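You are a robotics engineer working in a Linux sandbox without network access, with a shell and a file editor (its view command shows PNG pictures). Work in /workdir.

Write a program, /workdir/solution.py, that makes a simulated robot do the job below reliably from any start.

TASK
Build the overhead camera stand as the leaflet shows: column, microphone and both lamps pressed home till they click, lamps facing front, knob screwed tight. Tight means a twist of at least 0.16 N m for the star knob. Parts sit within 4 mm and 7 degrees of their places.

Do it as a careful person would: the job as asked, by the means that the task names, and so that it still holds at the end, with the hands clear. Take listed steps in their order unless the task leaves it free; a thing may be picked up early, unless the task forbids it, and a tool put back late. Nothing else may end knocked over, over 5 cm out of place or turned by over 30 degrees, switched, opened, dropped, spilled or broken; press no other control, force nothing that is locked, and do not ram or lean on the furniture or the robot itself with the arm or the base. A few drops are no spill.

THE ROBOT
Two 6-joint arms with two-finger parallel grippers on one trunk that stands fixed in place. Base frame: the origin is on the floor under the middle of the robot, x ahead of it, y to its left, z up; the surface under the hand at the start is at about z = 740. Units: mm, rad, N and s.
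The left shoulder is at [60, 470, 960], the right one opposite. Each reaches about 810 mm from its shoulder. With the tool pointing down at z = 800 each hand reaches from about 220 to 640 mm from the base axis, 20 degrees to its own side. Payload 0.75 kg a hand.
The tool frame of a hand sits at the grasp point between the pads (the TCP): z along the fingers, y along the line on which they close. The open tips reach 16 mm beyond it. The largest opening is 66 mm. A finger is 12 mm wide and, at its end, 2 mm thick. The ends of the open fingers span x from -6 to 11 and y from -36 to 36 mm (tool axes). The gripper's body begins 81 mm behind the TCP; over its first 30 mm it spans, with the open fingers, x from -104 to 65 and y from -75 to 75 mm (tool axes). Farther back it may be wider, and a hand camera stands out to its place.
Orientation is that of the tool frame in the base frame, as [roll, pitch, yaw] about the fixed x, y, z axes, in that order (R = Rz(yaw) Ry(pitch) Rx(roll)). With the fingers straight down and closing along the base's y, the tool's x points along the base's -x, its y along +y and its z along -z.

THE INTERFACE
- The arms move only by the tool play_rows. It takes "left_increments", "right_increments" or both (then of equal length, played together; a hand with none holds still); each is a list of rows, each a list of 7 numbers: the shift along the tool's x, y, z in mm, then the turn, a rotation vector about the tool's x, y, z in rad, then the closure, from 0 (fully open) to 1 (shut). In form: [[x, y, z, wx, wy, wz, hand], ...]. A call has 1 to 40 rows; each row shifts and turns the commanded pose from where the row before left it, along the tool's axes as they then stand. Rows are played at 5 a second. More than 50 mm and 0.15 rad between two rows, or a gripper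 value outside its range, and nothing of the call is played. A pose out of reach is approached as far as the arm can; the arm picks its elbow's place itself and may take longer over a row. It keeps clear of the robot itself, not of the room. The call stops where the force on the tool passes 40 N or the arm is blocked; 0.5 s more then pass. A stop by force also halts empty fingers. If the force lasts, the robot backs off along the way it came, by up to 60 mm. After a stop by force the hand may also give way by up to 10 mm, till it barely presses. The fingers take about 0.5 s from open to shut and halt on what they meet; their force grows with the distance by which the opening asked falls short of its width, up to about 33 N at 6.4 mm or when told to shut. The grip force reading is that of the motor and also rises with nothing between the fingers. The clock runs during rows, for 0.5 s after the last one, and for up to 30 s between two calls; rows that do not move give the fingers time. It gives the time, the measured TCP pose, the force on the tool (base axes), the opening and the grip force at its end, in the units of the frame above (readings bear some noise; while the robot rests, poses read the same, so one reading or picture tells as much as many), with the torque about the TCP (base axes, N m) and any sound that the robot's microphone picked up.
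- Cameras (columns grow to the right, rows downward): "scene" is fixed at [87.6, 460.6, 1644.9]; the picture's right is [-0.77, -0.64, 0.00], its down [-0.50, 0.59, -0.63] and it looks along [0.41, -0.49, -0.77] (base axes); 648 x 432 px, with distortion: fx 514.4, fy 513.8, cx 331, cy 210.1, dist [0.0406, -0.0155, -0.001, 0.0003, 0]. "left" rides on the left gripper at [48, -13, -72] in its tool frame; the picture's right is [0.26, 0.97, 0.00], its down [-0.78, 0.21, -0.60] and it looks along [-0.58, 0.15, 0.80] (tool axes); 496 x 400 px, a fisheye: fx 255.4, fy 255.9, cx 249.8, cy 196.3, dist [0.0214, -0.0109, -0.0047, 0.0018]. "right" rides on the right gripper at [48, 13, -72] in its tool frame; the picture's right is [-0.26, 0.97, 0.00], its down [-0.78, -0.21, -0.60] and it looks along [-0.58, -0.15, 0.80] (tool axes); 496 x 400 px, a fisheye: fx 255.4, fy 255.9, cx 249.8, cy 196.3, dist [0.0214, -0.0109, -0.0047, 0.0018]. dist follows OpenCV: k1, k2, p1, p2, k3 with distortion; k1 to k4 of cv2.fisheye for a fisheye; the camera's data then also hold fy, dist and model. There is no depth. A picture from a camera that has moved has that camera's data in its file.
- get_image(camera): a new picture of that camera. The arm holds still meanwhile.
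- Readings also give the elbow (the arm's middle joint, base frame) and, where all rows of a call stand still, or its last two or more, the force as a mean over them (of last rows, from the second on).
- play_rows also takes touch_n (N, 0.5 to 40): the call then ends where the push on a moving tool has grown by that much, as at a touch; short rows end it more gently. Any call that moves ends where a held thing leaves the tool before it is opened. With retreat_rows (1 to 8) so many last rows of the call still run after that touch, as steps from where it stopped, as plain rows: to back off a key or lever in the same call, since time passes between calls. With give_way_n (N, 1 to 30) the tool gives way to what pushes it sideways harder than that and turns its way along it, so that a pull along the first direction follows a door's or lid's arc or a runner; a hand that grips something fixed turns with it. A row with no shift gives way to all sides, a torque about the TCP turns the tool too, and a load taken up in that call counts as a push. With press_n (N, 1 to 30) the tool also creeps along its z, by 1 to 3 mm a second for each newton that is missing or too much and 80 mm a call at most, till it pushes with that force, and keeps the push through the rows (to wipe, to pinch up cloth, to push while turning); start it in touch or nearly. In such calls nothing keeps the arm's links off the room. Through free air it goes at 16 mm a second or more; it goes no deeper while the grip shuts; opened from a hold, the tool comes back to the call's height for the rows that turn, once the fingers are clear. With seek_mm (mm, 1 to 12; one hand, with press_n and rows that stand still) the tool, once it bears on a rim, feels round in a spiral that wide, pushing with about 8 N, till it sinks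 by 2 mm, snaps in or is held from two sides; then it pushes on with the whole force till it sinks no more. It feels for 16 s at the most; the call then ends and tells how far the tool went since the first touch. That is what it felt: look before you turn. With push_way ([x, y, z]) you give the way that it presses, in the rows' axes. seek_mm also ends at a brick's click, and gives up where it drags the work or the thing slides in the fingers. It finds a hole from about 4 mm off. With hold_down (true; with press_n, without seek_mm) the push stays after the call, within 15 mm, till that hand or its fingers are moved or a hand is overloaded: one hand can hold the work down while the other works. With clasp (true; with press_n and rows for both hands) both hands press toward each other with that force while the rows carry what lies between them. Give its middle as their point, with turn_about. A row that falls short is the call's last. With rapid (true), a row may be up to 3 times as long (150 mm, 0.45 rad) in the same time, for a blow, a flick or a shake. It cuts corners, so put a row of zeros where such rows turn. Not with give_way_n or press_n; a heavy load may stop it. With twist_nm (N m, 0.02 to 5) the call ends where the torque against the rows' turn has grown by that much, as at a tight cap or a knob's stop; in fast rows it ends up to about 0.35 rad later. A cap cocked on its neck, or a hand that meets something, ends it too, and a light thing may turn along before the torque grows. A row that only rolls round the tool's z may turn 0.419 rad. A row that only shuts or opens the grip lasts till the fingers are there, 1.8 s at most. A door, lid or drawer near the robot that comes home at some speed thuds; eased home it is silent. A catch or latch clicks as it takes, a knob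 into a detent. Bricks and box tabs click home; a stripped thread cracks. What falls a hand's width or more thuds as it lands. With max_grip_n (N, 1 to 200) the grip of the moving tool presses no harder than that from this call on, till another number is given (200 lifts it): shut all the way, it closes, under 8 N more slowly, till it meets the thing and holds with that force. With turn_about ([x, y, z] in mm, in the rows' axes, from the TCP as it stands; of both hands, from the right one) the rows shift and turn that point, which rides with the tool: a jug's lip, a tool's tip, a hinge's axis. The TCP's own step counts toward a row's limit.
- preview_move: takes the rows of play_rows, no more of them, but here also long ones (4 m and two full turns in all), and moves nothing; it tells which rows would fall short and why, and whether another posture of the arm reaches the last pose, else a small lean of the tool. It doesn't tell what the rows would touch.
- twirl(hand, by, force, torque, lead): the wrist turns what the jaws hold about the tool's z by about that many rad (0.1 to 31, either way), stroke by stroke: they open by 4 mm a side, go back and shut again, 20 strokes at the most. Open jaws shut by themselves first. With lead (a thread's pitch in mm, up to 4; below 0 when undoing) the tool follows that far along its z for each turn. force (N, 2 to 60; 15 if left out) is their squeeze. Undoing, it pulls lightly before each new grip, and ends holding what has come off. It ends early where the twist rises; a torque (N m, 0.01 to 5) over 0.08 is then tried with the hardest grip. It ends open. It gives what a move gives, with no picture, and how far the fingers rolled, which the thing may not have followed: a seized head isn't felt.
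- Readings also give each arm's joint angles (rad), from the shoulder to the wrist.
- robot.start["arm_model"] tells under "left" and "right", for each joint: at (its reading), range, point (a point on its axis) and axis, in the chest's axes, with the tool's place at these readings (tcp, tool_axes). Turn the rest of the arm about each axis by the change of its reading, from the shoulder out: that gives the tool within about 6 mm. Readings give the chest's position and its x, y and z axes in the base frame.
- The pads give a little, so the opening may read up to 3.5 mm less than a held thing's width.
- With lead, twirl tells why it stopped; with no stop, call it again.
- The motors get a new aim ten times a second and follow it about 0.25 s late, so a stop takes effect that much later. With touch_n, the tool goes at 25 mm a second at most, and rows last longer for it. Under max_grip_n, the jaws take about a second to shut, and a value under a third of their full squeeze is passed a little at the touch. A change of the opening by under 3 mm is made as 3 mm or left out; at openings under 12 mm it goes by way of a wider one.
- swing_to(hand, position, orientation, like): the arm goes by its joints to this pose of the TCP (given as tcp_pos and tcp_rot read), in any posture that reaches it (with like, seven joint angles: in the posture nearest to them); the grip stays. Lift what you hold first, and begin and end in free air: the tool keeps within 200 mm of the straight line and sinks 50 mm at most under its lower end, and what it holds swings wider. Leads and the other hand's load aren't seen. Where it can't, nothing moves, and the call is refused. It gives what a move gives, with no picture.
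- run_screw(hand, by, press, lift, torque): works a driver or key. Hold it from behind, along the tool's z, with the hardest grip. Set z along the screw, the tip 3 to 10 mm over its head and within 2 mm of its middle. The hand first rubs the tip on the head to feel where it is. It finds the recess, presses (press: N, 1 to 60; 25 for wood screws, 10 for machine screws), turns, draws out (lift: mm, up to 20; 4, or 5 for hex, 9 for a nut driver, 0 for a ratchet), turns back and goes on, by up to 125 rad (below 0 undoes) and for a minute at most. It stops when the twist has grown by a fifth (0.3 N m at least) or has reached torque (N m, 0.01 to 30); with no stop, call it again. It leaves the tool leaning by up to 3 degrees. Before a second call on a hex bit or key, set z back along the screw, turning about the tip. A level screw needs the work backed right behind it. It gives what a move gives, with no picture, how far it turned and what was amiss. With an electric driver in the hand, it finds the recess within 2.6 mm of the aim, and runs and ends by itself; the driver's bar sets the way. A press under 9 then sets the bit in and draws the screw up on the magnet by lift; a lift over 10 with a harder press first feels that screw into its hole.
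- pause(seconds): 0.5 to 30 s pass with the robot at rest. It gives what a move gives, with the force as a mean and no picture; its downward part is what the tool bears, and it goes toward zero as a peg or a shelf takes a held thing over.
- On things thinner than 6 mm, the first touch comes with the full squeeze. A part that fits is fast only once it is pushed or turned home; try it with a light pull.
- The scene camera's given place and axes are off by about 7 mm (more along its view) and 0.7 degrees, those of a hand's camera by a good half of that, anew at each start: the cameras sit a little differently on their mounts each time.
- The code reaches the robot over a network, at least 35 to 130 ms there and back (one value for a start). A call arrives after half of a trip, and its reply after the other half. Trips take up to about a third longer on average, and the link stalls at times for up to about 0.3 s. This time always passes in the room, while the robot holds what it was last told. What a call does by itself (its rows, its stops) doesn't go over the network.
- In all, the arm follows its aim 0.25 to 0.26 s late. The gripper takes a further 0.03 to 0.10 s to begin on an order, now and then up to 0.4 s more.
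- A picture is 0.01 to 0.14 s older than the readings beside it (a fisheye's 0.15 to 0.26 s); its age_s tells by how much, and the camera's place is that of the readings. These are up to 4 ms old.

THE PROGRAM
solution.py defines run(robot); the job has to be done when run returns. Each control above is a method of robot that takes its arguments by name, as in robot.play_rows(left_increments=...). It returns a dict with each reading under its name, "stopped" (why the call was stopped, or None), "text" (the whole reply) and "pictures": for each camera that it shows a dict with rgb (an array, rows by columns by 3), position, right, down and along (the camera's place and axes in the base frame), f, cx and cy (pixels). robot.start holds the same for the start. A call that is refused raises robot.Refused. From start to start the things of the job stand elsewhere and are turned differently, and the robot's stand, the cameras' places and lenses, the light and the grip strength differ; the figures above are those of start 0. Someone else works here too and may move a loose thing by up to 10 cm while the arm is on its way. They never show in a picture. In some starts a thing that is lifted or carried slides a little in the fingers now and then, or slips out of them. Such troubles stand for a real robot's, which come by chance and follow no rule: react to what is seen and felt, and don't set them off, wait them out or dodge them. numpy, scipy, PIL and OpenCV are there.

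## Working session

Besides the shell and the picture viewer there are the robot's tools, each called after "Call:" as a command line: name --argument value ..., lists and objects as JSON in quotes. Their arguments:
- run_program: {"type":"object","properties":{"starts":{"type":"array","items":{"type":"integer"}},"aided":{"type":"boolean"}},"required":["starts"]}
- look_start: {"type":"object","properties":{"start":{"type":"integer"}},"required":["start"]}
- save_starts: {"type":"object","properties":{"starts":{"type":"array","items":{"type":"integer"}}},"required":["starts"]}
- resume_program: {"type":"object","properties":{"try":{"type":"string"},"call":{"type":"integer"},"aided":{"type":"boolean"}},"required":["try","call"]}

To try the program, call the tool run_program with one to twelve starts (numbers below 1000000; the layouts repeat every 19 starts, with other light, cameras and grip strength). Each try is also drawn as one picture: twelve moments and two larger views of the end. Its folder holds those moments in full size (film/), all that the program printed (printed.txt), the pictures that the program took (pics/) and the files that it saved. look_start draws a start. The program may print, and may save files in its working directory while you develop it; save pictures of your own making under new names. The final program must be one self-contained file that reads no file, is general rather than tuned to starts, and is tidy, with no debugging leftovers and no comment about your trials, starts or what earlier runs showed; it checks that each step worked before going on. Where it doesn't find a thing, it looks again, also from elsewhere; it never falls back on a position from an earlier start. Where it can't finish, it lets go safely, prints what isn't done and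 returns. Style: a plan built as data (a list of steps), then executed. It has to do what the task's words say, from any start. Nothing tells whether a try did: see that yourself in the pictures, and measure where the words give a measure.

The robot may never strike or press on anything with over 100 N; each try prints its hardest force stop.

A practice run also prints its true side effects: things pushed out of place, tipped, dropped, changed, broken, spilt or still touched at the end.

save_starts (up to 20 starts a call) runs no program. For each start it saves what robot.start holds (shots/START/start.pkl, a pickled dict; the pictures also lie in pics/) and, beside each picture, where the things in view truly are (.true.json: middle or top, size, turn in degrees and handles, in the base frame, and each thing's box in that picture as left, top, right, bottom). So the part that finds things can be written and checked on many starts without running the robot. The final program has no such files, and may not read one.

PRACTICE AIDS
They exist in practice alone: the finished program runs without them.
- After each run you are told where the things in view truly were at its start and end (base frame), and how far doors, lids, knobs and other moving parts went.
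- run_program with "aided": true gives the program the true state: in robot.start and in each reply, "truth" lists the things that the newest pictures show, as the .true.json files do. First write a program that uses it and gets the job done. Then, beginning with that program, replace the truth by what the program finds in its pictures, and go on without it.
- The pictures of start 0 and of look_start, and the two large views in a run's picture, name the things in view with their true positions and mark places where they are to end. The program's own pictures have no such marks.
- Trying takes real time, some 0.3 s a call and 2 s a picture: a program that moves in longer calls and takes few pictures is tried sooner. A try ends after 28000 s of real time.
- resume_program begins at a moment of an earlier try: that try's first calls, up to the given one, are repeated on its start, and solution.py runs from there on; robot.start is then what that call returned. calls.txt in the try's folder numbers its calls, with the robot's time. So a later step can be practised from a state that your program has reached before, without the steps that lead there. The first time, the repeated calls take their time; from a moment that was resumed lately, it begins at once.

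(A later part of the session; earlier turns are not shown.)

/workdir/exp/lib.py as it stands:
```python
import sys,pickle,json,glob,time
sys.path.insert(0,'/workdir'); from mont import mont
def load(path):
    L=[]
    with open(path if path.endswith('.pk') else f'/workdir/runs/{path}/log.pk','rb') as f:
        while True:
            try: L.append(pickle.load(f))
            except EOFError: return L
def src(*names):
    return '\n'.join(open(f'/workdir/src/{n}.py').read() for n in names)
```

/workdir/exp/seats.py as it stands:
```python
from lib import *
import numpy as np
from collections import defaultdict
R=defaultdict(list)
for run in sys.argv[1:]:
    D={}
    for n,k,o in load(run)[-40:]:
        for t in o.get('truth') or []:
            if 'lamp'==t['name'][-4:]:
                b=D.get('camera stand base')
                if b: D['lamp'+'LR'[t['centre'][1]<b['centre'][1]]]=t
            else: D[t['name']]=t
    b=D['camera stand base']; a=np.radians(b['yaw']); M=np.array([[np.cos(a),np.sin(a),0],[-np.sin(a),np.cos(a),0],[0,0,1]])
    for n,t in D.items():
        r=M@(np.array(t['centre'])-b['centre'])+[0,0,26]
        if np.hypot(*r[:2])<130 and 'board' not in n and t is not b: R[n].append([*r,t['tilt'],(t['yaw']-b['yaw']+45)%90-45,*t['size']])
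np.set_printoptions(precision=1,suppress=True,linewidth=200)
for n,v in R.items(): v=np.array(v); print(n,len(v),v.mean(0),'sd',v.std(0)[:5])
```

Call:
run_program --starts '[55,56,57,58,59,60,61,62,63,64,65,66]' --aided true

```text
start 55: the program ran to its end; ended at 879 s after 450 calls; force stops 0; side effects: none; picture: runs/019_start55/film.png
truly, at the start (base frame, mm): camera stand base middle [449.0, 20.0, 766.0], turned -81.0 degrees; battery pack middle [500.0, -290.0, 781.0], turned -90.0 degrees; short spacer middle [517.0, 247.0, 769.0], turned -85.0 degrees; lamp bar middle [431.0, 310.0, 779.0], turned -85.0 degrees; long spacer middle [511.0, 317.0, 778.0], turned -85.0 degrees; camera boom middle [421.0, -140.0, 781.0], turned -90.0 degrees; counterweight middle [500.0, -220.0, 770.0], turned -90.0 degrees; small camera middle [340.0, -280.0, 766.0], turned -90.0 degrees; square column middle [504.0, 387.0, 824.0], turned -85.0 degrees; little lamp middle [347.0, 347.0, 776.0], turned -85.0 degrees; little lamp middle [356.0, 258.0, 776.0], turned -85.0 degrees; star knob middle [429.0, -230.0, 771.0], turned 171.0 degrees; microphone middle [401.0, -285.0, 768.0], turned -27.0 degrees; boom parts board middle [415.0, -220.0, 753.0], turned -90.0 degrees; column parts board middle [426.0, 309.0, 753.0], turned -85.0 degrees; leaflet middle [737.0, -194.0, 873.0], turned -73.0 degrees
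truly, at the end (base frame, mm): camera stand base middle [326.0, 23.0, 766.0], turned -82.0 degrees; battery pack middle [289.0, -31.0, 795.0], turned -81.0 degrees; lamp bar middle [346.0, 26.0, 827.0], turned -82.0 degrees; long spacer middle [346.0, 26.0, 860.0], turned -173.0 degrees; camera boom middle [317.0, 22.0, 895.0], turned -83.0 degrees; counterweight middle [404.0, 33.0, 904.0], turned -82.0 degrees; small camera middle [234.0, 12.0, 892.0], turned -83.0 degrees; little lamp middle [335.0, 103.0, 844.0], turned -83.0 degrees; little lamp middle [356.0, -51.0, 844.0], turned -82.0 degrees; star knob middle [345.0, 26.0, 920.0], turned -176.0 degrees; microphone middle [291.0, 19.0, 914.0], turned -96.0 degrees; column parts board middle [426.0, 309.0, 753.0], turned -85.0 degrees; boom parts board middle [415.0, -220.0, 753.0], turned -90.0 degrees; blue drape middle [615.0, 613.0, 758.0], its own corners [[581.0, 626.0, 741.0], [516.0, 553.0, 759.0], [674.0, 601.0, 741.0], [635.0, 697.0, 741.0]], 28% lying open
All is done.

start 56: the program ran to its end; ended at 1100 s after 525 calls; force stops 0; side effects: none; picture: runs/019_start56/film.png
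truly, at the start (base frame, mm): camera stand base middle [524.0, 15.0, 766.0], turned -94.0 degrees; battery pack middle [394.0, -402.0, 751.0], turned -178.0 degrees; short spacer middle [625.0, 398.0, 751.0], turned 123.0 degrees; lamp bar middle [470.0, 280.0, 779.0], turned -90.0 degrees; long spacer middle [550.0, 280.0, 778.0], turned -90.0 degrees; camera boom middle [471.0, -140.0, 781.0], turned -90.0 degrees; counterweight middle [521.0, -308.0, 770.0], turned 122.0 degrees; small camera middle [390.0, -280.0, 766.0], turned -90.0 degrees; square column middle [550.0, 350.0, 824.0], turned -90.0 degrees; little lamp middle [390.0, 325.0, 776.0], turned -90.0 degrees; little lamp middle [390.0, 235.0, 776.0], turned -90.0 degrees; star knob middle [460.0, -220.0, 771.0], turned -90.0 degrees; microphone middle [470.0, -295.0, 781.0], turned -90.0 degrees; boom parts board middle [465.0, -220.0, 753.0], turned -90.0 degrees; column parts board middle [465.0, 280.0, 753.0], turned -90.0 degrees; leaflet middle [742.0, -184.0, 873.0], turned -92.0 degrees
truly, at the end (base frame, mm): camera stand base middle [335.0, 42.0, 766.0], turned -94.0 degrees; battery pack middle [287.0, -3.0, 795.0], turned 86.0 degrees; short spacer middle [355.0, 42.0, 803.0], turned 86.0 degrees; lamp bar middle [355.0, 42.0, 827.0], turned -94.0 degrees; long spacer middle [355.0, 41.0, 860.0], turned 176.0 degrees; camera boom middle [326.0, 43.0, 895.0], turned -94.0 degrees; counterweight middle [414.0, 37.0, 904.0], turned 141.0 degrees; small camera middle [242.0, 49.0, 893.0], turned -94.0 degrees; little lamp middle [360.0, 119.0, 844.0], turned -94.0 degrees; little lamp middle [350.0, -36.0, 844.0], turned -93.0 degrees; star knob middle [355.0, 41.0, 920.0], turned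 -57.0 degrees; microphone middle [300.0, 45.0, 914.0], turned -49.0 degrees; column parts board middle [465.0, 280.0, 753.0], turned -90.0 degrees; boom parts board middle [465.0, -220.0, 753.0], turned -90.0 degrees
All is done.

start 57: the program ran to its end; ended at 1060 s after 520 calls; force stops 0; side effects: none; picture: runs/019_start57/film.png
truly, at the start (base frame, mm): camera stand base middle [531.0, -23.0, 766.0], turned -69.0 degrees; battery pack middle [289.0, -289.0, 777.0], turned 160.0 degrees; short spacer middle [587.0, 181.0, 769.0], turned -86.0 degrees; lamp bar middle [502.0, 245.0, 779.0], turned -86.0 degrees; long spacer middle [582.0, 251.0, 778.0], turned -86.0 degrees; camera boom middle [471.0, -190.0, 781.0], turned -90.0 degrees; counterweight middle [569.0, -343.0, 770.0], turned 90.0 degrees; small camera middle [390.0, -330.0, 766.0], turned -90.0 degrees; square column middle [577.0, 320.0, 824.0], turned -86.0 degrees; little lamp middle [419.0, 284.0, 776.0], turned -86.0 degrees; little lamp middle [425.0, 194.0, 776.0], turned -86.0 degrees; star knob middle [460.0, -270.0, 771.0], turned -90.0 degrees; microphone middle [470.0, -345.0, 781.0], turned -90.0 degrees; boom parts board middle [465.0, -270.0, 753.0], turned -90.0 degrees; column parts board middle [497.0, 244.0, 753.0], turned -86.0 degrees; leaflet middle [721.0, -364.0, 873.0], turned -91.0 degrees
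truly, at the end (base frame, mm): camera stand base middle [338.0, -37.0, 766.0], turned -91.0 degrees; battery pack middle [292.0, -84.0, 795.0], turned -90.0 degrees; lamp bar middle [358.0, -37.0, 827.0], turned -92.0 degrees; long spacer middle [358.0, -37.0, 860.0], turned 178.0 degrees; camera boom middle [329.0, -36.0, 895.0], turned -92.0 degrees; counterweight middle [418.0, -40.0, 905.0], turned 119.0 degrees; small camera middle [246.0, -34.0, 892.0], turned -92.0 degrees; square column middle [358.0, -37.0, 838.0], turned 179.0 degrees; little lamp middle [360.0, 41.0, 844.0], turned -91.0 degrees; little lamp middle [356.0, -115.0, 844.0], turned -91.0 degrees; star knob middle [358.0, -37.0, 920.0], turned -73.0 degrees; microphone middle [303.0, -36.0, 914.0], turned -47.0 degrees; boom parts board middle [465.0, -270.0, 753.0], turned -90.0 degrees; column parts board middle [497.0, 244.0, 753.0], turned -86.0 degrees; blue drape middle [664.0, 564.0, 758.0], its own corners [[631.0, 577.0, 741.0], [566.0, 503.0, 759.0], [724.0, 552.0, 741.0], [684.0, 647.0, 741.0]], 28% lying open
All is done.

start 58: the program ran to its end; ended at 1005 s after 490 calls; force stops 0; side effects: none; picture: runs/019_start58/film.png
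truly, at the start (base frame, mm): camera stand base middle [544.0, -27.0, 766.0], turned -80.0 degrees; battery pack middle [610.0, -341.0, 781.0], turned -91.0 degrees; short spacer middle [639.0, 212.0, 769.0], turned -84.0 degrees; lamp bar middle [552.0, 274.0, 779.0], turned -84.0 degrees; long spacer middle [632.0, 282.0, 778.0], turned -84.0 degrees; camera boom middle [533.0, -190.0, 781.0], turned -91.0 degrees; counterweight middle [359.0, -348.0, 752.0], turned -3.0 degrees; small camera middle [450.0, -328.0, 766.0], turned -91.0 degrees; square column middle [625.0, 351.0, 824.0], turned -84.0 degrees; little lamp middle [468.0, 310.0, 776.0], turned -84.0 degrees; little lamp middle [477.0, 221.0, 776.0], turned -84.0 degrees; star knob middle [521.0, -270.0, 771.0], turned -91.0 degrees; microphone middle [530.0, -345.0, 781.0], turned -91.0 degrees; boom parts board middle [526.0, -270.0, 753.0], turned -91.0 degrees; leaflet middle [800.0, -300.0, 873.0], turned -96.0 degrees
truly, at the end (base frame, mm): camera stand base middle [395.0, -47.0, 766.0], turned -90.0 degrees; battery pack middle [350.0, -94.0, 795.0], turned -89.0 degrees; short spacer middle [415.0, -46.0, 803.0], turned 180.0 degrees; lamp bar middle [415.0, -46.0, 827.0], turned -90.0 degrees; long spacer middle [415.0, -47.0, 860.0], turned 180.0 degrees; camera boom middle [386.0, -46.0, 895.0], turned -90.0 degrees; counterweight middle [475.0, -47.0, 904.0], turned 65.0 degrees; small camera middle [303.0, -46.0, 893.0], turned -90.0 degrees; square column middle [415.0, -46.0, 839.0], turned 180.0 degrees; little lamp middle [415.0, 32.0, 844.0], turned -91.0 degrees; little lamp middle [414.0, -124.0, 844.0], turned -90.0 degrees; star knob middle [415.0, -46.0, 921.0],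 turned -70.0 degrees; microphone middle [360.0, -46.0, 914.0], turned -46.0 degrees; boom parts board middle [525.0, -270.0, 753.0], turned -91.0 degrees; column parts board middle [547.0, 273.0, 753.0], turned -84.0 degrees
All is done.

start 59: the program ran to its end; ended at 1079 s after 513 calls; force stops 0; side effects: none; picture: runs/019_start59/film.png
truly, at the start (base frame, mm): camera stand base middle [441.0, -59.0, 766.0], turned -91.0 degrees; battery pack middle [380.0, -487.0, 777.0], turned 172.0 degrees; short spacer middle [549.0, 130.0, 769.0], turned -80.0 degrees; lamp bar middle [458.0, 185.0, 779.0], turned -80.0 degrees; long spacer middle [537.0, 199.0, 778.0], turned -80.0 degrees; camera boom middle [421.0, -240.0, 781.0], turned -90.0 degrees; counterweight middle [520.0, -481.0, 752.0], turned -69.0 degrees; small camera middle [340.0, -380.0, 766.0], turned -90.0 degrees; square column middle [525.0, 268.0, 824.0], turned -80.0 degrees; little lamp middle [371.0, 216.0, 776.0], turned -80.0 degrees; little lamp middle [387.0, 127.0, 776.0], turned -80.0 degrees; star knob middle [410.0, -320.0, 771.0], turned -90.0 degrees; microphone middle [420.0, -395.0, 781.0], turned -90.0 degrees; boom parts board middle [415.0, -320.0, 753.0], turned -90.0 degrees; column parts board middle [453.0, 184.0, 753.0], turned -80.0 degrees; leaflet middle [735.0, -357.0, 873.0], turned -78.0 degrees
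truly, at the end (base frame, mm): camera stand base middle [358.0, -63.0, 766.0], turned -90.0 degrees; battery pack middle [313.0, -111.0, 795.0], turned -92.0 degrees; short spacer middle [378.0, -63.0, 803.0], turned -90.0 degrees; lamp bar middle [378.0, -63.0, 827.0], turned -90.0 degrees; long spacer middle [378.0, -63.0, 860.0], turned -91.0 degrees; camera boom middle [349.0, -63.0, 895.0], turned -91.0 degrees; counterweight middle [437.0, -64.0, 905.0], turned -83.0 degrees; small camera middle [267.0, -62.0, 892.0], turned -91.0 degrees; square column middle [378.0, -63.0, 838.0], turned 179.0 degrees; little lamp middle [379.0, 15.0, 844.0], turned -89.0 degrees; little lamp middle [377.0, -141.0, 844.0], turned -91.0 degrees; star knob middle [378.0, -63.0, 920.0], turned -56.0 degrees; microphone middle [323.0, -62.0, 914.0], turned -45.0 degrees; boom parts board middle [415.0, -320.0, 753.0], turned -90.0 degrees; column parts board middle [454.0, 184.0, 753.0], turned -80.0 degrees
All is done.

start 60: the program ran to its end; ended at 877 s after 450 calls; force stops 0; side effects: none; picture: runs/019_start60/film.png
truly, at the start (base frame, mm): camera stand base middle [503.0, 17.0, 766.0], turned -90.0 degrees; battery pack middle [528.0, -388.0, 777.0], turned 151.0 degrees; short spacer middle [550.0, 210.0, 769.0], turned -90.0 degrees; lamp bar middle [470.0, 280.0, 779.0], turned -90.0 degrees; long spacer middle [623.0, 417.0, 760.0], turned -61.0 degrees; camera boom middle [471.0, -140.0, 781.0], turned -90.0 degrees; counterweight middle [528.0, -293.0, 770.0], turned -63.0 degrees; small camera middle [390.0, -280.0, 766.0], turned -90.0 degrees; square column middle [550.0, 350.0, 824.0], turned -90.0 degrees; little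 lamp middle [390.0, 325.0, 776.0], turned -90.0 degrees; little lamp middle [390.0, 235.0, 776.0], turned -90.0 degrees; star knob middle [460.0, -220.0, 771.0], turned -90.0 degrees; microphone middle [470.0, -295.0, 781.0], turned -90.0 degrees; column parts board middle [465.0, 280.0, 753.0], turned -90.0 degrees; boom parts board middle [465.0, -220.0, 753.0], turned -90.0 degrees
truly, at the end (base frame, mm): camera stand base middle [349.0, 29.0, 766.0], turned -91.0 degrees; battery pack middle [303.0, -19.0, 795.0], turned -90.0 degrees; lamp bar middle [369.0, 29.0, 827.0], turned -91.0 degrees; long spacer middle [369.0, 28.0, 860.0], turned 179.0 degrees; camera boom middle [340.0, 29.0, 895.0], turned -91.0 degrees; counterweight middle [428.0, 27.0, 905.0], turned -39.0 degrees; small camera middle [257.0, 30.0, 892.0], turned -91.0 degrees; little lamp middle [370.0, 107.0, 844.0], turned -90.0 degrees; little lamp middle [368.0, -49.0, 844.0], turned -90.0 degrees; star knob middle [369.0, 29.0, 920.0], turned -71.0 degrees; microphone middle [313.0, 29.0, 914.0], turned -34.0 degrees; column parts board middle [465.0, 280.0, 753.0], turned -90.0 degrees; boom parts board middle [465.0, -220.0, 753.0], turned -90.0 degrees; blue drape middle [665.0, 613.0, 758.0], its own corners [[631.0, 626.0, 741.0], [566.0, 553.0, 759.0], [724.0, 601.0, 741.0], [685.0, 697.0, 741.0]], 28% lying open
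All is done.

start 61: the program ran to its end; ended at 1096 s after 514 calls; force stops 0; side effects: none; picture: runs/019_start61/film.png
truly, at the start (base frame, mm): camera stand base middle [510.0, -80.0, 766.0], turned -83.0 degrees; battery pack middle [550.0, -390.0, 781.0], turned -90.0 degrees; short spacer middle [568.0, 126.0, 769.0], turned -83.0 degrees; lamp bar middle [481.0, 186.0, 779.0], turned -83.0 degrees; long spacer middle [560.0, 196.0, 778.0], turned -83.0 degrees; camera boom middle [471.0, -240.0, 781.0], turned -90.0 degrees; counterweight middle [514.0, -463.0, 760.0], turned 107.0 degrees; small camera middle [390.0, -380.0, 766.0], turned -90.0 degrees; square column middle [552.0, 265.0, 824.0], turned -83.0 degrees; little lamp middle [396.0, 222.0, 776.0], turned -83.0 degrees; little lamp middle [406.0, 132.0, 776.0], turned -83.0 degrees; star knob middle [460.0, -320.0, 771.0], turned -90.0 degrees; microphone middle [450.0, -364.0, 768.0], turned 173.0 degrees; boom parts board middle [465.0, -320.0, 753.0], turned -90.0 degrees; column parts board middle [476.0, 186.0, 753.0], turned -83.0 degrees; leaflet middle [775.0, -346.0, 873.0], turned -71.0 degrees
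truly, at the end (base frame, mm): camera stand base middle [347.0, -67.0, 766.0], turned -85.0 degrees; battery pack middle [306.0, -118.0, 795.0], turned -86.0 degrees; short spacer middle [367.0, -65.0, 803.0], turned -85.0 degrees; lamp bar middle [367.0, -65.0, 827.0], turned -85.0 degrees; long spacer middle [367.0, -65.0, 860.0], turned -175.0 degrees; camera boom middle [338.0, -67.0, 895.0], turned -85.0 degrees; counterweight middle [426.0, -60.0, 905.0], turned -141.0 degrees; small camera middle [255.0, -74.0, 892.0], turned -85.0 degrees; square column middle [367.0, -65.0, 838.0], turned -175.0 degrees; little lamp middle [361.0, 13.0, 844.0], turned -86.0 degrees; little lamp middle [373.0, -143.0, 844.0], turned -85.0 degrees; star knob middle [367.0, -65.0, 920.0], turned -64.0 degrees; microphone middle [311.0, -69.0, 914.0], turned 166.0 degrees; boom parts board middle [465.0, -320.0, 753.0], turned -90.0 degrees; column parts board middle [476.0, 186.0, 753.0], turned -83.0 degrees
Trouble: microphone the microphone cannot be gripped
All is done.

start 62: the program ran to its end; ended at 967 s after 486 calls; force stops 1, the hardest at 40 N; side effects: none; picture: runs/019_start62/film.png
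truly, at the start (base frame, mm): camera stand base middle [479.0, -48.0, 766.0], turned -92.0 degrees; battery pack middle [513.0, -431.0, 777.0], turned 66.0 degrees; short spacer middle [548.0, 164.0, 769.0], turned -91.0 degrees; lamp bar middle [469.0, 235.0, 779.0], turned -91.0 degrees; long spacer middle [549.0, 234.0, 778.0], turned -91.0 degrees; camera boom middle [421.0, -190.0, 781.0], turned -90.0 degrees; counterweight middle [507.0, -317.0, 770.0], turned -178.0 degrees; small camera middle [340.0, -330.0, 766.0], turned -90.0 degrees; square column middle [550.0, 304.0, 824.0], turned -91.0 degrees; little lamp middle [389.0, 281.0, 776.0], turned -91.0 degrees; little lamp middle [388.0, 191.0, 776.0], turned -91.0 degrees; star knob middle [410.0, -270.0, 771.0], turned -90.0 degrees; microphone middle [435.0, -331.0, 768.0], turned -73.0 degrees; boom parts board middle [415.0, -270.0, 753.0], turned -90.0 degrees; column parts board middle [464.0, 235.0, 753.0], turned -91.0 degrees; leaflet middle [735.0, -283.0, 873.0], turned -82.0 degrees
truly, at the end (base frame, mm): camera stand base middle [334.0, -35.0, 766.0], turned -94.0 degrees; battery pack middle [287.0, -80.0, 795.0], turned 86.0 degrees; lamp bar middle [354.0, -37.0, 827.0], turned -94.0 degrees; long spacer middle [354.0, -37.0, 860.0], turned 176.0 degrees; camera boom middle [325.0, -35.0, 895.0], turned -94.0 degrees; counterweight middle [414.0, -41.0, 904.0], turned -156.0 degrees; small camera middle [243.0, -28.0, 893.0], turned -94.0 degrees; little lamp middle [360.0, 41.0, 844.0], turned -95.0 degrees; little lamp middle [349.0, -115.0, 844.0], turned -92.0 degrees; star knob middle [354.0, -37.0, 920.0], turned -58.0 degrees; microphone middle [299.0, -33.0, 915.0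], turned -57.0 degrees; boom parts board middle [415.0, -270.0, 753.0], turned -90.0 degrees; blue drape middle [615.0, 563.0, 758.0], its own corners [[581.0, 576.0, 741.0], [516.0, 503.0, 759.0], [674.0, 551.0, 741.0], [635.0, 647.0, 741.0]], 28% lying open; column parts board middle [464.0, 235.0, 753.0], turned -91.0 degrees
All is done.

start 63: the program ran to its end; ended at 990 s after 489 calls; force stops 1, the hardest at 40 N; side effects: none; picture: runs/019_start63/film.png
truly, at the start (base frame, mm): camera stand base middle [523.0, -67.0, 766.0], turned -95.0 degrees; battery pack middle [481.0, -488.0, 777.0], turned -2.0 degrees; short spacer middle [563.0, 121.0, 769.0], turned -102.0 degrees; lamp bar middle [498.0, 206.0, 779.0], turned -102.0 degrees; long spacer middle [577.0, 190.0, 778.0], turned -102.0 degrees; camera boom middle [471.0, -240.0, 781.0], turned -90.0 degrees; counterweight middle [564.0, -473.0, 752.0], turned 131.0 degrees; small camera middle [390.0, -380.0, 766.0], turned -90.0 degrees; square column middle [591.0, 258.0, 824.0], turned -102.0 degrees; little lamp middle [429.0, 266.0, 776.0], turned -102.0 degrees; little lamp middle [411.0, 178.0, 776.0], turned -102.0 degrees; star knob middle [460.0, -320.0, 771.0], turned -90.0 degrees; microphone middle [483.0, -387.0, 768.0], turned 115.0 degrees; boom parts board middle [465.0, -320.0, 753.0], turned -90.0 degrees; column parts board middle [493.0, 207.0, 753.0], turned -102.0 degrees
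truly, at the end (base frame, mm): camera stand base middle [349.0, -36.0, 766.0], turned -91.0 degrees; battery pack middle [303.0, -84.0, 795.0], turned 91.0 degrees; short spacer middle [369.0, -36.0, 803.0], turned -180.0 degrees; lamp bar middle [369.0, -36.0, 827.0], turned -91.0 degrees; long spacer middle [369.0, -36.0, 860.0], turned 179.0 degrees; camera boom middle [340.0, -35.0, 895.0], turned -91.0 degrees; counterweight middle [428.0, -37.0, 904.0], turned -128.0 degrees; small camera middle [257.0, -34.0, 893.0], turned -90.0 degrees; square column middle [369.0, -36.0, 838.0], turned 179.0 degrees; little lamp middle [370.0, 42.0, 844.0], turned -89.0 degrees; little lamp middle [368.0, -114.0, 844.0], turned -90.0 degrees; star knob middle [369.0, -36.0, 920.0], turned -69.0 degrees; microphone middle [314.0, -35.0, 914.0], turned -166.0 degrees; boom parts board middle [464.0, -321.0, 753.0], turned -90.0 degrees; blue drape middle [665.0, 513.0, 758.0], its own corners [[631.0, 526.0, 741.0], [566.0, 453.0, 759.0], [724.0, 501.0, 741.0], [685.0, 597.0, 741.0]], 28% lying open; column parts board middle [493.0, 207.0, 753.0], turned -102.0 degrees
All is done.

start 64: the program ran to its end; ended at 978 s after 469 calls; force stops 0; side effects: none; picture: runs/019_start64/film.png
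truly, at the start (base frame, mm): camera stand base middle [470.0, -139.0, 766.0], turned -83.0 degrees; battery pack middle [500.0, -440.0, 781.0], turned -90.0 degrees; short spacer middle [536.0, 65.0, 769.0], turned -93.0 degrees; lamp bar middle [460.0, 139.0, 779.0], turned -93.0 degrees; long spacer middle [540.0, 135.0, 778.0], turned -93.0 degrees; camera boom middle [421.0, -290.0, 781.0], turned -90.0 degrees; counterweight middle [484.0, -528.0, 757.0], turned 159.0 degrees; small camera middle [340.0, -430.0, 766.0], turned -90.0 degrees; square column middle [543.0, 205.0, 824.0], turned -93.0 degrees; little lamp middle [382.0, 187.0, 776.0], turned -93.0 degrees; little lamp middle [378.0, 97.0, 776.0], turned -93.0 degrees; star knob middle [410.0, -370.0, 771.0], turned -90.0 degrees; microphone middle [419.0, -417.0, 768.0], turned -27.0 degrees; boom parts board middle [415.0, -370.0, 753.0], turned -90.0 degrees; column parts board middle [455.0, 139.0, 753.0], turned -93.0 degrees; leaflet middle [736.0, -398.0, 873.0], turned -70.0 degrees
truly, at the end (base frame, mm): camera stand base middle [298.0, -100.0, 766.0], turned -84.0 degrees; battery pack middle [259.0, -151.0, 795.0], turned -84.0 degrees; short spacer middle [318.0, -97.0, 803.0], turned -174.0 degrees; lamp bar middle [318.0, -97.0, 827.0], turned -84.0 degrees; long spacer middle [318.0, -98.0, 860.0], turned -174.0 degrees; camera boom middle [289.0, -101.0, 895.0], turned -84.0 degrees; counterweight middle [378.0, -92.0, 904.0], turned 11.0 degrees; small camera middle [207.0, -108.0, 893.0], turned -84.0 degrees; square column middle [318.0, -98.0, 838.0], turned -174.0 degrees; little lamp middle [310.0, -20.0, 844.0], turned -86.0 degrees; little lamp middle [326.0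, -175.0, 844.0], turned -84.0 degrees; star knob middle [318.0, -98.0, 920.0], turned -49.0 degrees; microphone middle [263.0, -103.0, 914.0], turned 145.0 degrees; boom parts board middle [414.0, -370.0, 753.0], turned -90.0 degrees; blue drape middle [615.0, 463.0, 758.0], its own corners [[581.0, 476.0, 741.0], [516.0, 403.0, 759.0], [674.0, 451.0, 741.0], [635.0, 547.0, 741.0]], 28% lying open
All is done.

start 65: the program ran to its end; ended at 900 s after 457 calls; force stops 0; side effects: none; picture: runs/019_start65/film.png
truly, at the start (base frame, mm): camera stand base middle [476.0, 24.0, 766.0], turned -101.0 degrees; battery pack middle [500.0, -290.0, 781.0], turned -90.0 degrees; short spacer middle [535.0, 440.0, 751.0], turned -1.0 degrees; lamp bar middle [461.0, 277.0, 779.0], turned -87.0 degrees; long spacer middle [541.0, 280.0, 778.0], turned -87.0 degrees; camera boom middle [421.0, -140.0, 781.0], turned -90.0 degrees; counterweight middle [358.0, -371.0, 757.0], turned 180.0 degrees; small camera middle [340.0, -280.0, 766.0], turned -90.0 degrees; square column middle [538.0, 350.0, 824.0], turned -87.0 degrees; little lamp middle [379.0, 318.0, 776.0], turned -87.0 degrees; little lamp middle [383.0, 228.0, 776.0], turned -87.0 degrees; star knob middle [410.0, -220.0, 771.0], turned -90.0 degrees; microphone middle [406.0, -283.0, 768.0], turned -139.0 degrees; boom parts board middle [415.0, -220.0, 753.0], turned -90.0 degrees; column parts board middle [456.0, 276.0, 753.0], turned -87.0 degrees; leaflet middle [744.0, -194.0, 873.0], turned -98.0 degrees
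truly, at the end (base frame, mm): camera stand base middle [356.0, 39.0, 766.0], turned -90.0 degrees; battery pack middle [311.0, -8.0, 795.0], turned -90.0 degrees; lamp bar middle [376.0, 40.0, 827.0], turned -91.0 degrees; long spacer middle [376.0, 40.0, 860.0], turned 179.0 degrees; camera boom middle [347.0, 40.0, 895.0], turned -91.0 degrees; counterweight middle [435.0, 38.0, 904.0], turned -18.0 degrees; small camera middle [265.0, 41.0, 893.0], turned -91.0 degrees; little lamp middle [377.0, 118.0, 844.0], turned -92.0 degrees; little lamp middle [375.0, -38.0, 844.0], turned -91.0 degrees; star knob middle [376.0, 39.0, 920.0], turned -85.0 degrees; microphone middle [321.0, 40.0, 914.0], turned -110.0 degrees; column parts board middle [456.0, 276.0, 753.0], turned -87.0 degrees; boom parts board middle [414.0, -220.0, 753.0], turned -90.0 degrees; blue drape middle [615.0, 613.0, 758.0], its own corners [[581.0, 626.0, 741.0], [516.0, 553.0, 759.0], [674.0, 601.0, 741.0], [635.0, 697.0, 741.0]], 28% lying open
All is done.

start 66: the program ran to its end; ended at 937 s after 468 calls; force stops 0; side effects: none; picture: runs/019_start66/film.png
truly, at the start (base frame, mm): camera stand base middle [443.0, -30.0, 766.0], turned -106.0 degrees; battery pack middle [500.0, -340.0, 781.0], turned -90.0 degrees; short spacer middle [532.0, 185.0, 769.0], turned -81.0 degrees; lamp bar middle [441.0, 241.0, 779.0], turned -81.0 degrees; long spacer middle [520.0, 254.0, 778.0], turned -81.0 degrees; camera boom middle [421.0, -190.0, 781.0], turned -90.0 degrees; counterweight middle [319.0, -412.0, 760.0], turned -55.0 degrees; small camera middle [340.0, -330.0, 766.0], turned -90.0 degrees; square column middle [509.0, 323.0, 824.0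], turned -81.0 degrees; little lamp middle [355.0, 272.0, 776.0], turned -81.0 degrees; little lamp middle [370.0, 184.0, 776.0], turned -81.0 degrees; star knob middle [410.0, -270.0, 771.0], turned -90.0 degrees; microphone middle [436.0, -327.0, 768.0], turned -159.0 degrees; column parts board middle [436.0, 240.0, 753.0], turned -81.0 degrees; boom parts board middle [415.0, -270.0, 753.0], turned -90.0 degrees; leaflet middle [690.0, -227.0, 873.0], turned -90.0 degrees
truly, at the end (base frame, mm): camera stand base middle [349.0, -21.0, 766.0], turned -97.0 degrees; battery pack middle [297.0, -63.0, 795.0], turned -98.0 degrees; short spacer middle [368.0, -24.0, 803.0], turned -97.0 degrees; lamp bar middle [368.0, -24.0, 827.0], turned -97.0 degrees; long spacer middle [369.0, -24.0, 860.0], turned -98.0 degrees; camera boom middle [340.0, -20.0, 895.0], turned -98.0 degrees; counterweight middle [428.0, -32.0, 904.0], turned 45.0 degrees; small camera middle [258.0, -8.0, 893.0], turned -98.0 degrees; little lamp middle [378.0, 54.0, 844.0], turned -97.0 degrees; little lamp middle [359.0, -101.0, 844.0], turned -96.0 degrees; star knob middle [368.0, -24.0, 920.0], turned -76.0 degrees; microphone middle [314.0, -17.0, 914.0], turned -168.0 degrees; boom parts board middle [415.0, -270.0, 753.0], turned -90.0 degrees; column parts board middle [436.0, 240.0, 753.0], turned -80.0 degrees; blue drape middle [615.0, 563.0, 758.0], its own corners [[581.0, 576.0, 741.0], [516.0, 503.0, 759.0], [674.0, 551.0, 741.0], [635.0, 647.0, 741.0]], 28% lying open
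Trouble: camera the camera is not down in its seat
All is done.
```

```bash
cd /workdir; cd exp && python3 summ.py 019 2>&1 | cut -c1-260 | head -90
```

```text
start55 fit microphone@391(47s conf0.37)
start56 fit battery@82(126s took2); fit left lamp@210(109s search1); fit boom@323(47s stand0.48); fit knob@347(38s conf0.41)
start57 fit column@75(52s stir2); fit left lamp@162(111s search1); fit right lamp@213(133s took2)
start58 fit right lamp@209(131s took2); fit counterweight@412(46s stand0.52 err6.4); press microphone@456(16s pop1)
start59 fit battery@37(140s stir13 err9.0); fit left lamp@192(92s search1); fit right lamp@238(135s took2 stand0.5)
start60 
start61 fit column@75(75s took2 stir2 err2.5); fit right lamp@209(188s took2 search1 stand0.53); fit microphone@449(52s search1 TROUBLE:the microphone cannot be gripped )
start62 fit right lamp@195(65s conf0.34); fit boom@262(45s err2.7); fit knob@285(63s stir4); fit microphone@415(44s conf0.49); press microphone@438(43s stop1)
start63 fit right lamp@190(141s took2); fit boom@267(45s err2.2); press microphone@442(35s stop1)
start64 fit left lamp@162(112s search1); fit microphone@414(50s conf0.47)
start65 fit boom@244(61s stir3)
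start66 fit camera@424(53s TROUBLE:the camera is not down in its seat ); fit camera@448(34s stand0.5)
```

```bash
cd /workdir/exp && python3 seats.py 019 2>&1 | cut -c1-260 | head -40
```

```text
Traceback (most recent call last):
  File "/workdir/exp/seats.py", line 7, in <module>
    for n,k,o in load(run)[-40:]:
                 ~~~~^^^^^
  File "/workdir/exp/lib.py", line 5, in load
    with open(path if path.endswith('.pk') else f'/workdir/runs/{path}/log.pk','rb') as f:
         ~~~~^^^^^^^^^^^^^^^^^^^^^^^^^^^^^^^^^^^^^^^^^^^^^^^^^^^^^^^^^^^^^^^^^^^^^^^
FileNotFoundError: [Errno 2] No such file or directory: '/workdir/runs/019/log.pk'
```

```bash
cd /workdir/exp && python3 seats.py $(cd ../runs; ls -d 019_start*) 2>&1 | cut -c1-330 | head -40
```

```text
battery pack 12 [ 47.8 -44.9  55.    0.    0.2  44.   22.   75. ] sd [0.7 0.7 0.  0.  1.1]
short spacer 12 [-0.3 20.  63.   0.  -0.1 30.  30.  22. ] sd [0.7 0.5 0.  0.  0.5]
lamp bar 12 [ -0.4  20.   87.    0.   -0.2 194.   36.   26. ] sd [0.6 0.2 0.  0.  0.4]
long spacer 12 [ -0.1  20.1 120.    0.   -0.4  30.   30.   40. ] sd [0.5 0.1 0.  0.  0.5]
camera boom 12 [ -0.3  -9.  155.    0.4  -0.4  70.  218.   30. ] sd [0.5 0.  0.  0.5 0.5]
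counterweight 12 [  0.5  79.5 164.3   0.4  -7.2  36.   36.   24. ] sd [ 0.6  0.6  0.5  0.5 26.9]
small camera 12 [ -1.1 -91.9 152.6   0.4  -0.3  60.   42.   39. ] sd [0.7 0.6 0.5 0.5 0.6]
square column 12 [ -0.1  19.9  98.1   0.   -0.2  20.   20.  160. ] sd [0.4 0.3 0.3 0.  0.6]
lampL 12 [-78.3  20.3 104.    0.   -0.3  36.   28.   36. ] sd [0.4 0.5 0.  0.  1.2]
lampR 12 [ 77.6  19.7 104.    0.    0.3  36.   28.   36. ] sd [0.5 0.6 0.  0.  0.8]
star knob 12 [ -0.1  19.9 180.1   0.   22.1  36.   36.   27. ] sd [ 0.4  0.3  0.3  0.  12. ]
microphone 12 [ -0.5 -35.2 174.1   0.4  -4.8  21.   21.   46. ] sd [ 0.6  0.4  0.3  0.5 33.3]
```

```bash
cd /workdir && cat src/h_job.py
```

```text
# ---------------------------------------------------------------- looking and handling
SLIDES = spread(0.3, 0.3, 0.5, 0.5), np.r_[4, 1, 4, 0.04, 0.17, 0.04], np.r_[9, 1.5, 9, 0.1, 0.4, 0.1]
SHIFTS = spread(0.25, 0.05, 0.03, 0.15), spread(4, 0.3, 0.3, 3)


class Bench(Planner):
    """Both arms at work: looking, taking, setting down."""

    def __init__(self, robot):
        arms = [Arm(robot, side) for side in ('left', 'right')]
        self.boards = {arm.side: Thing(arm.side + ' board', 'board') for arm in arms}
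        self.parts = {'base': Thing('base'), **{name: Thing(name, nest[0]) for name, nest in NESTS.items()}}
        super().__init__(arms, [*self.boards.values(), *self.parts.values()])
        self.base, self.busy = self.parts['base'], list(arms)

    def travel(self, arm, goal):
        """Go to a pose by a clear way, with the other arm out of the way."""
        for other in self.busy:
            if other is not arm:
                self.park(other)
        self.busy = [arm]
        self.go(arm, goal)

    def go(self, arm, goal):
        arm.resync()
        distance, angle = apart(goal, arm.T)
        if not (arm.glide(goal) if distance < 20 and angle < 8 else arm.follow(self.way(arm, goal), rest=3)):
            raise Trouble(f'the {arm.side} arm was stopped')
        if apart(goal, arm.T)[0] > 35:
            arm.lose_aim()
            raise Trouble(f'the {arm.side} arm has not arrived')

    def park(self, arm):
        self.go(arm, pose((330, 500 * arm.outward, 1030), facing(0)))

    def snap(self, arm):
        view = arm.picture()
        mask_fingers(view)
        arm.cast = view.sort_colours(arm.cast)
        self.doubt(arm, np.full(6, 0.0012))
        return view

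    def look(self, arm, *watched):
        """Take a picture and learn from all that is known in it. Its fits tell what was seen."""
        view = self.snap(arm)
        view.fits = {}
        near = [t for t in self.things if t.known and not isinstance(t.parent, Arm) and
                (t in watched or norm(t.middle - view.T[:3, 3]) < 260 + 1.2 * t.shape.size)]
        loose = sorted((t for t in near if t.root is not self.base), key=lambda t: -t.shape.size)
        for thing in loose:
            if thing not in watched:
                self.see(view, thing, least=0.45, share=0.55)
        self.track_stand(view, [t for t in near if t not in loose], watched)
        for thing in watched:
            if thing in loose:
                self.track(view, [thing], [partial(self.doubt, thing, sigma) for sigma in SHIFTS])
        if arm.load:
            self.track(view, [arm.load], [partial(self.doubt, arm.load, sigma, arm.load.pivot) for sigma in SLIDES])
        return view

    def track(self, view, things, doubts):
        """Fit things, with more and more doubt of their poses until they fit well. Gives how well they do."""
        before, best = self.snapshot(), (-1.0, None, {})
        for doubt in doubts:
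            doubt()
            fits = {t: fit for t in things for fit in [self.see(view, t)] if fit}
            counts = np.array([fit.count for fit in fits.values()])
            edges = counts @ [fit.edges * fit.good for fit in fits.values()] / max(counts.sum(), 1)
            if edges > best[0] + 0.06:
                best = edges, self.snapshot() if edges else before, fits
            self.restore(before)
            if not fits or edges > 0.72:
                break
        self.restore(best[1])
        self.aim(view)
        view.fits.update({t: fit for t, fit in best[2].items() if fit.good})
        return best[0]

    def track_stand(self, view, parts, watched):
        """Follow the stand by those of its parts that show best; a picture that belies it is marked."""
        def steady():
            self.doubt(self.base, SHIFTS[0])
            for part in parts:
                if part.seated:
                    self.doubt(part, part.play / 10)

        def shaken(sigma):
            base = self.base.T
            self.put(self.base, flat(*base[:2, 3], TABLE, yaw_of(base)), sigma)
            for part in parts:
                if part.seated:
                    self.put(part, part.parent.T @ part.home, part.play, part.parent)
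            self.doubt_waists(sigma[0])

        self.aim(view)
        counts = {t: view.marks(t.shape, t.T, view.in_line(t.shape, t.T, self.bodies(t))).weight.sum() for t in parts}
        shown = sorted((t for t in parts if counts[t] > 25), key=lambda t: -counts[t] * (1 + (t is self.base)))
        shown = [t for i, t in enumerate(shown) if i < 4 or t in watched]
        view.stand = self.track(view, shown, [steady, partial(shaken, SHIFTS[1])])
        plain = sum(counts[t] for t in shown) > 150
        if plain and view.stand < 0.4:
            view.stand = max(view.stand, self.track(view, shown, [partial(shaken, spread(12, 0.3, 0.3, 6))]))
        view.belied = plain and view.stand < 0.25

    def look_at(self, point, distance, *watched, arms=None, **whence):
        arms = arms or [arm for arm in self.arms if not arm.load]
        arm, T = self.viewpoint(np.array(point, float), distance, arms, **whence)
        if arm is None:
            return []
        self.travel(arm, T)
        if not arm.load:
            arm.grip(WIDEST)
        return [self.look(arm, *watched)]

    def approach(self, arm, goal, *watched):
        """Go to a pose that depends on the stand's, and make sure that the stand is where it is thought to be."""
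        views = []
        for tries in range(4):
            self.travel(arm, goal())
            self.widen(arm)
            view = self.look(arm, *watched)
            if view.stand > 0.55 or views and views[-1].stand > 0.55 and not view.belied:
                return
            views += self.look_at(self.base.middle + 50 * EZ, 260, arms=[arm], unlike=[v.T for v in views])
            if not views or views[-1].stand < 0.4:
                self.search(self.base)
        raise Trouble('the stand is not where it is looked for')

    def gauge_fingers(self, arm):
        """Learn how the camera sits on the hand, from the outline of the fingers."""
        for _ in range(3):
            view = arm.picture()
            shape, cover = fingers_shape(arm.width, arm.mount), self.cover(view, arm)
            fit = max((view.align(shape, arm.T, cover, seed=seed) for seed in range(5)), key=lambda f: f.edges)
            if fit.edges > 0.9:
                break
            self.go(arm, nudged(arm.T, np.r_[15, 0, 0, 0, 0, 0.25]))
        self.learn(view, arm, fit)

    def find_board(self, arm):
        board = self.boards[arm.side]
        for x, y in ((450, 270), (420, 380), (440, 160), (560, 300), (330, 280)):
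            spot = np.array([x, y * arm.outward, TABLE])
            self.travel(arm, self.viewpoint(spot, 350, [arm])[1])
            if arm.cast is None:
                self.gauge_fingers(arm)
            view = self.snap(arm)
            before = self.snapshot()
            if self.find(board, [view.silhouette()], spot[:2], 200):
                board.local = board.local @ flat(0, 0, 0, 90 * round((-90 - yaw_of(board.T)) / 90))
                self.doubt(arm, np.full(6, 0.006))
                self.doubt(board, spread(3, 0, 0, 1))
                fit = self.see(view, board)
                if fit and fit.good and fit.edges > 0.7 and fit.share > 0.6:
                    return view
                self.restore(before)
        raise Trouble(f'the {board.name} is not to be seen')

    def survey(self):
        """Find the boards, the base and the parts."""
        views = []
        for arm in self.arms[::-1]:
            views.append(self.find_board(arm))
            board = self.boards[arm.side]
            if arm.side == 'right':
                self.corner, self.leaflet = board.T[:2, 3] - [219, 375], board.T[:2, 3] + [135, 320]
            for x, y in ((110, 130), (-120, 130), (-20, -170)):
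                views += self.look_at(board.T[:3, 3] + [x, y * arm.outward, 0], 330, arms=[arm])
            if not self.base.known:
                self.find(self.base, views[-4:], (500, 0), 250)
        for name, (_, side, nest) in NESTS.items():
            board, part = self.boards[side], self.parts[name]
            part.place = carry(board.T, nest)
            self.choose(part, views, [board.T @ pose(nest)], 0.4, board, spread(1.5, 0.7, 0.7, 2))
        for name, (_, side, _) in NESTS.items():
            if not self.parts[name].known:
                self.find(self.parts[name], views, self.boards[side].T[:2, 3], 215)
        for part in self.parts.values():
            if not part.known:
                self.search(part)
        self.bound_leaflet()

    def search(self, part):
        """Look for a part, first round its last place and then all over the bench."""
        place = np.maximum((part.middle if part.known else part.place)[:2], self.corner + 30)
        spots = sorted(product((320, 460, 600), range(-520, 521, 173)), key=lambda spot: norm(spot - place))
        part.home, views, mistakes = None, [], []
        for spot in [place, place, *spots]:
            views += self.look_at([*spot, TABLE + BOARD], 300, unlike=[view.T for view in views[-1:]])
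            for _ in range(3 if len(views) > 1 else 0):
                before = self.snapshot()
                if not self.find(part, views[-4:], spot, 160, mistakes):
                    break
                mistakes.append(part.middle)
                if self.verify(part):
                    return self.bound_leaflet()
                self.restore(before)
        raise Trouble(f'the {part.name} is not to be found')

    def verify(self, part):
        """Whether closer looks bear out a find. They also tell better how the part lies."""
        views, place = [], part.middle
        for _ in range(2):
            views += self.look_at(place, 160 + part.shape.size / 2, unlike=[view.T for view in views])
        fits = [self.fit(view, part) for view in views] if self.find(part, views, place[:2], 25) else []
        return any(fit and fit.edges > 0.56 and fit.share > 0.35 for fit in fits)

    def find_front(self, part):
        """Look at a part from one side after another until its front is known."""
        views = []
        for _ in range(5):
            if part.kind in SIDED and not part.told:
                views += self.look_at(part.middle, 190, part, unlike=[view.T for view in views])

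    def find_foot(self, lamp):
        """Look at a lamp's ends in turn for the hole in its foot. Where none shows, it is underneath."""
        faces = [lamp.T @ end @ LAMP_FOOT for end in LAMP_ENDS]
        signs, views = np.array([0.1 * (face[2, 2] < -0.7) for face in faces]), []
        for i in [*range(4)] * 2:
            if signs[i] == 0 and signs.max() < 0.2:
                unlike = [view.T for view in views]
                for view in self.look_at(lamp.middle, 170, lamp, unlike=unlike, side=faces[i][:3, 2]):
                    pits = np.array([view.contrast(face, 2.5, (11, 9), self.bodies(lamp)) for face in faces])
                    signs, views = signs - np.nan_to_num(pits + 0.3), views + [view]
        down = faces[signs.argmax()][:3, 2]
        lamp.local = lamp.local @ min(LAMP_ENDS, key=lambda end: (lamp.T @ end)[:3, 2] @ down)
        lamp.tumbled = False

    def take(self, part, plan):
        """Grip a part as a plan says, made anew after each look at it. Gives the move that was chosen."""
        if any(arm.load for arm in self.arms):
            raise Trouble('a hand is not free')
        seen = False
        for _ in range(8):
            if not part.known:
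                self.search(part)
            if part.tumbled:
                self.find_foot(part)
            self.find_front(part)
            move = plan()
            if move is None:
                self.search(part)
                raise Trouble(f'the {part.name} cannot be gripped')
            arm, T = move.arm, move.lying @ move.hold.tool
            distance, angle = apart(backed(T, STAND_OFF), arm.T)
            if seen and distance < 14 and angle < 12:
                if self.close_on(part, move):
                    return move
                seen = False
            else:
                self.travel(arm, backed(T, STAND_OFF))
                arm.grip(WIDEST)
                seen = part in self.look(arm, part).fits
            if not seen:
                self.search(part)
        raise Trouble(f'the {part.name} could not be taken')

    def close_on(self, part, move):
        arm, hold = move.arm, move.hold
        part.local = part.local @ inv(part.T) @ move.lying
        arm.grip(move.opening)
        arm.settle(backed(part.T @ hold.tool, 22), 3.0)
        if part not in self.look(arm, part).fits or apart(part.T @ hold.tool, arm.T)[1] > 15:
            arm.shift(backed(arm.T, 25))
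            return False
        arm.settle(part.T @ hold.tool, 2.2, PAD, step=7)
        local = inv(arm.T) @ part.T
        arm.grip(0.0)
        if not -5 < arm.width - hold.width < 3:
            arm.grip(move.opening)
            arm.shift(backed(arm.T, STAND_OFF))
            return False
        if part is not self.base:
            centre, across = carry(local, hold.centre), local[:3, :3] @ hold.tool[:3, 1]
            if hold.round:
                across = unit(EY - local[1, 2] * local[:3, 2])
            R = rot(np.cross(across, EY)) @ local[:3, :3]
            part.origin, part.pivot = part.T, hold.centre
            part.parent, part.local = arm, pose(centre * [1, 0, 1] - R @ hold.centre, R)
            self.forget(part, np.full(6, 1e-3))
            self.doubt(part, np.r_[1.2, 0.6, 1.2, np.radians([1, 2.5, 1])], part.pivot)
            arm.load, part.home = part, None
        return True

    def let_go(self, arm):
        """Open the fingers, draw back, and open them wide if there is room."""
        part, width = arm.load, arm.width
        arm.bear(0)
        if part:
            self.put(part, part.T, spread(1.5, 2, 1.5, 3))
            arm.load, part.pivot = None, np.zeros(3)
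        arm.grip(min(width + 11, WIDEST))
        arm.shift(backed(arm.T, 32))
        self.widen(arm)

    def widen(self, arm):
        for opening in (WIDEST, 50.0, 30.0):
            if not arm.load and opening > arm.opening and self.room(arm, opening, [arm.T], self.bodies()) > 5:
                arm.grip(opening)

    def set_down(self, arm, rest):
        part = arm.load
        self.travel(arm, raised(rest, 20) @ inv(part.local))
        self.look(arm, part)
        arm.glide(raised(rest, -2) @ inv(part.local), step=5, free=False)
        self.let_go(arm)
        self.look(arm, part)

    def recover(self):
        """After trouble, get both hands empty and into free air."""
        for arm in self.arms:
            part = arm.load
            if part and arm.empty:
                part.place, part.parent, part.local, part.pivot, arm.load = part.middle, None, None, np.zeros(3), None
            elif part and self.clearance(carry(part.T, part.shape.skin), self.bodies(part)) < 0:
                self.let_go(arm)
            elif part:
                self.set_down(arm, self.plan_rest(arm))
                part.tumbled = part.kind == 'lamp'
            if not arm.load and self.room(arm, arm.width, [arm.T], self.bodies()) < 12:
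                self.let_go(arm)
```

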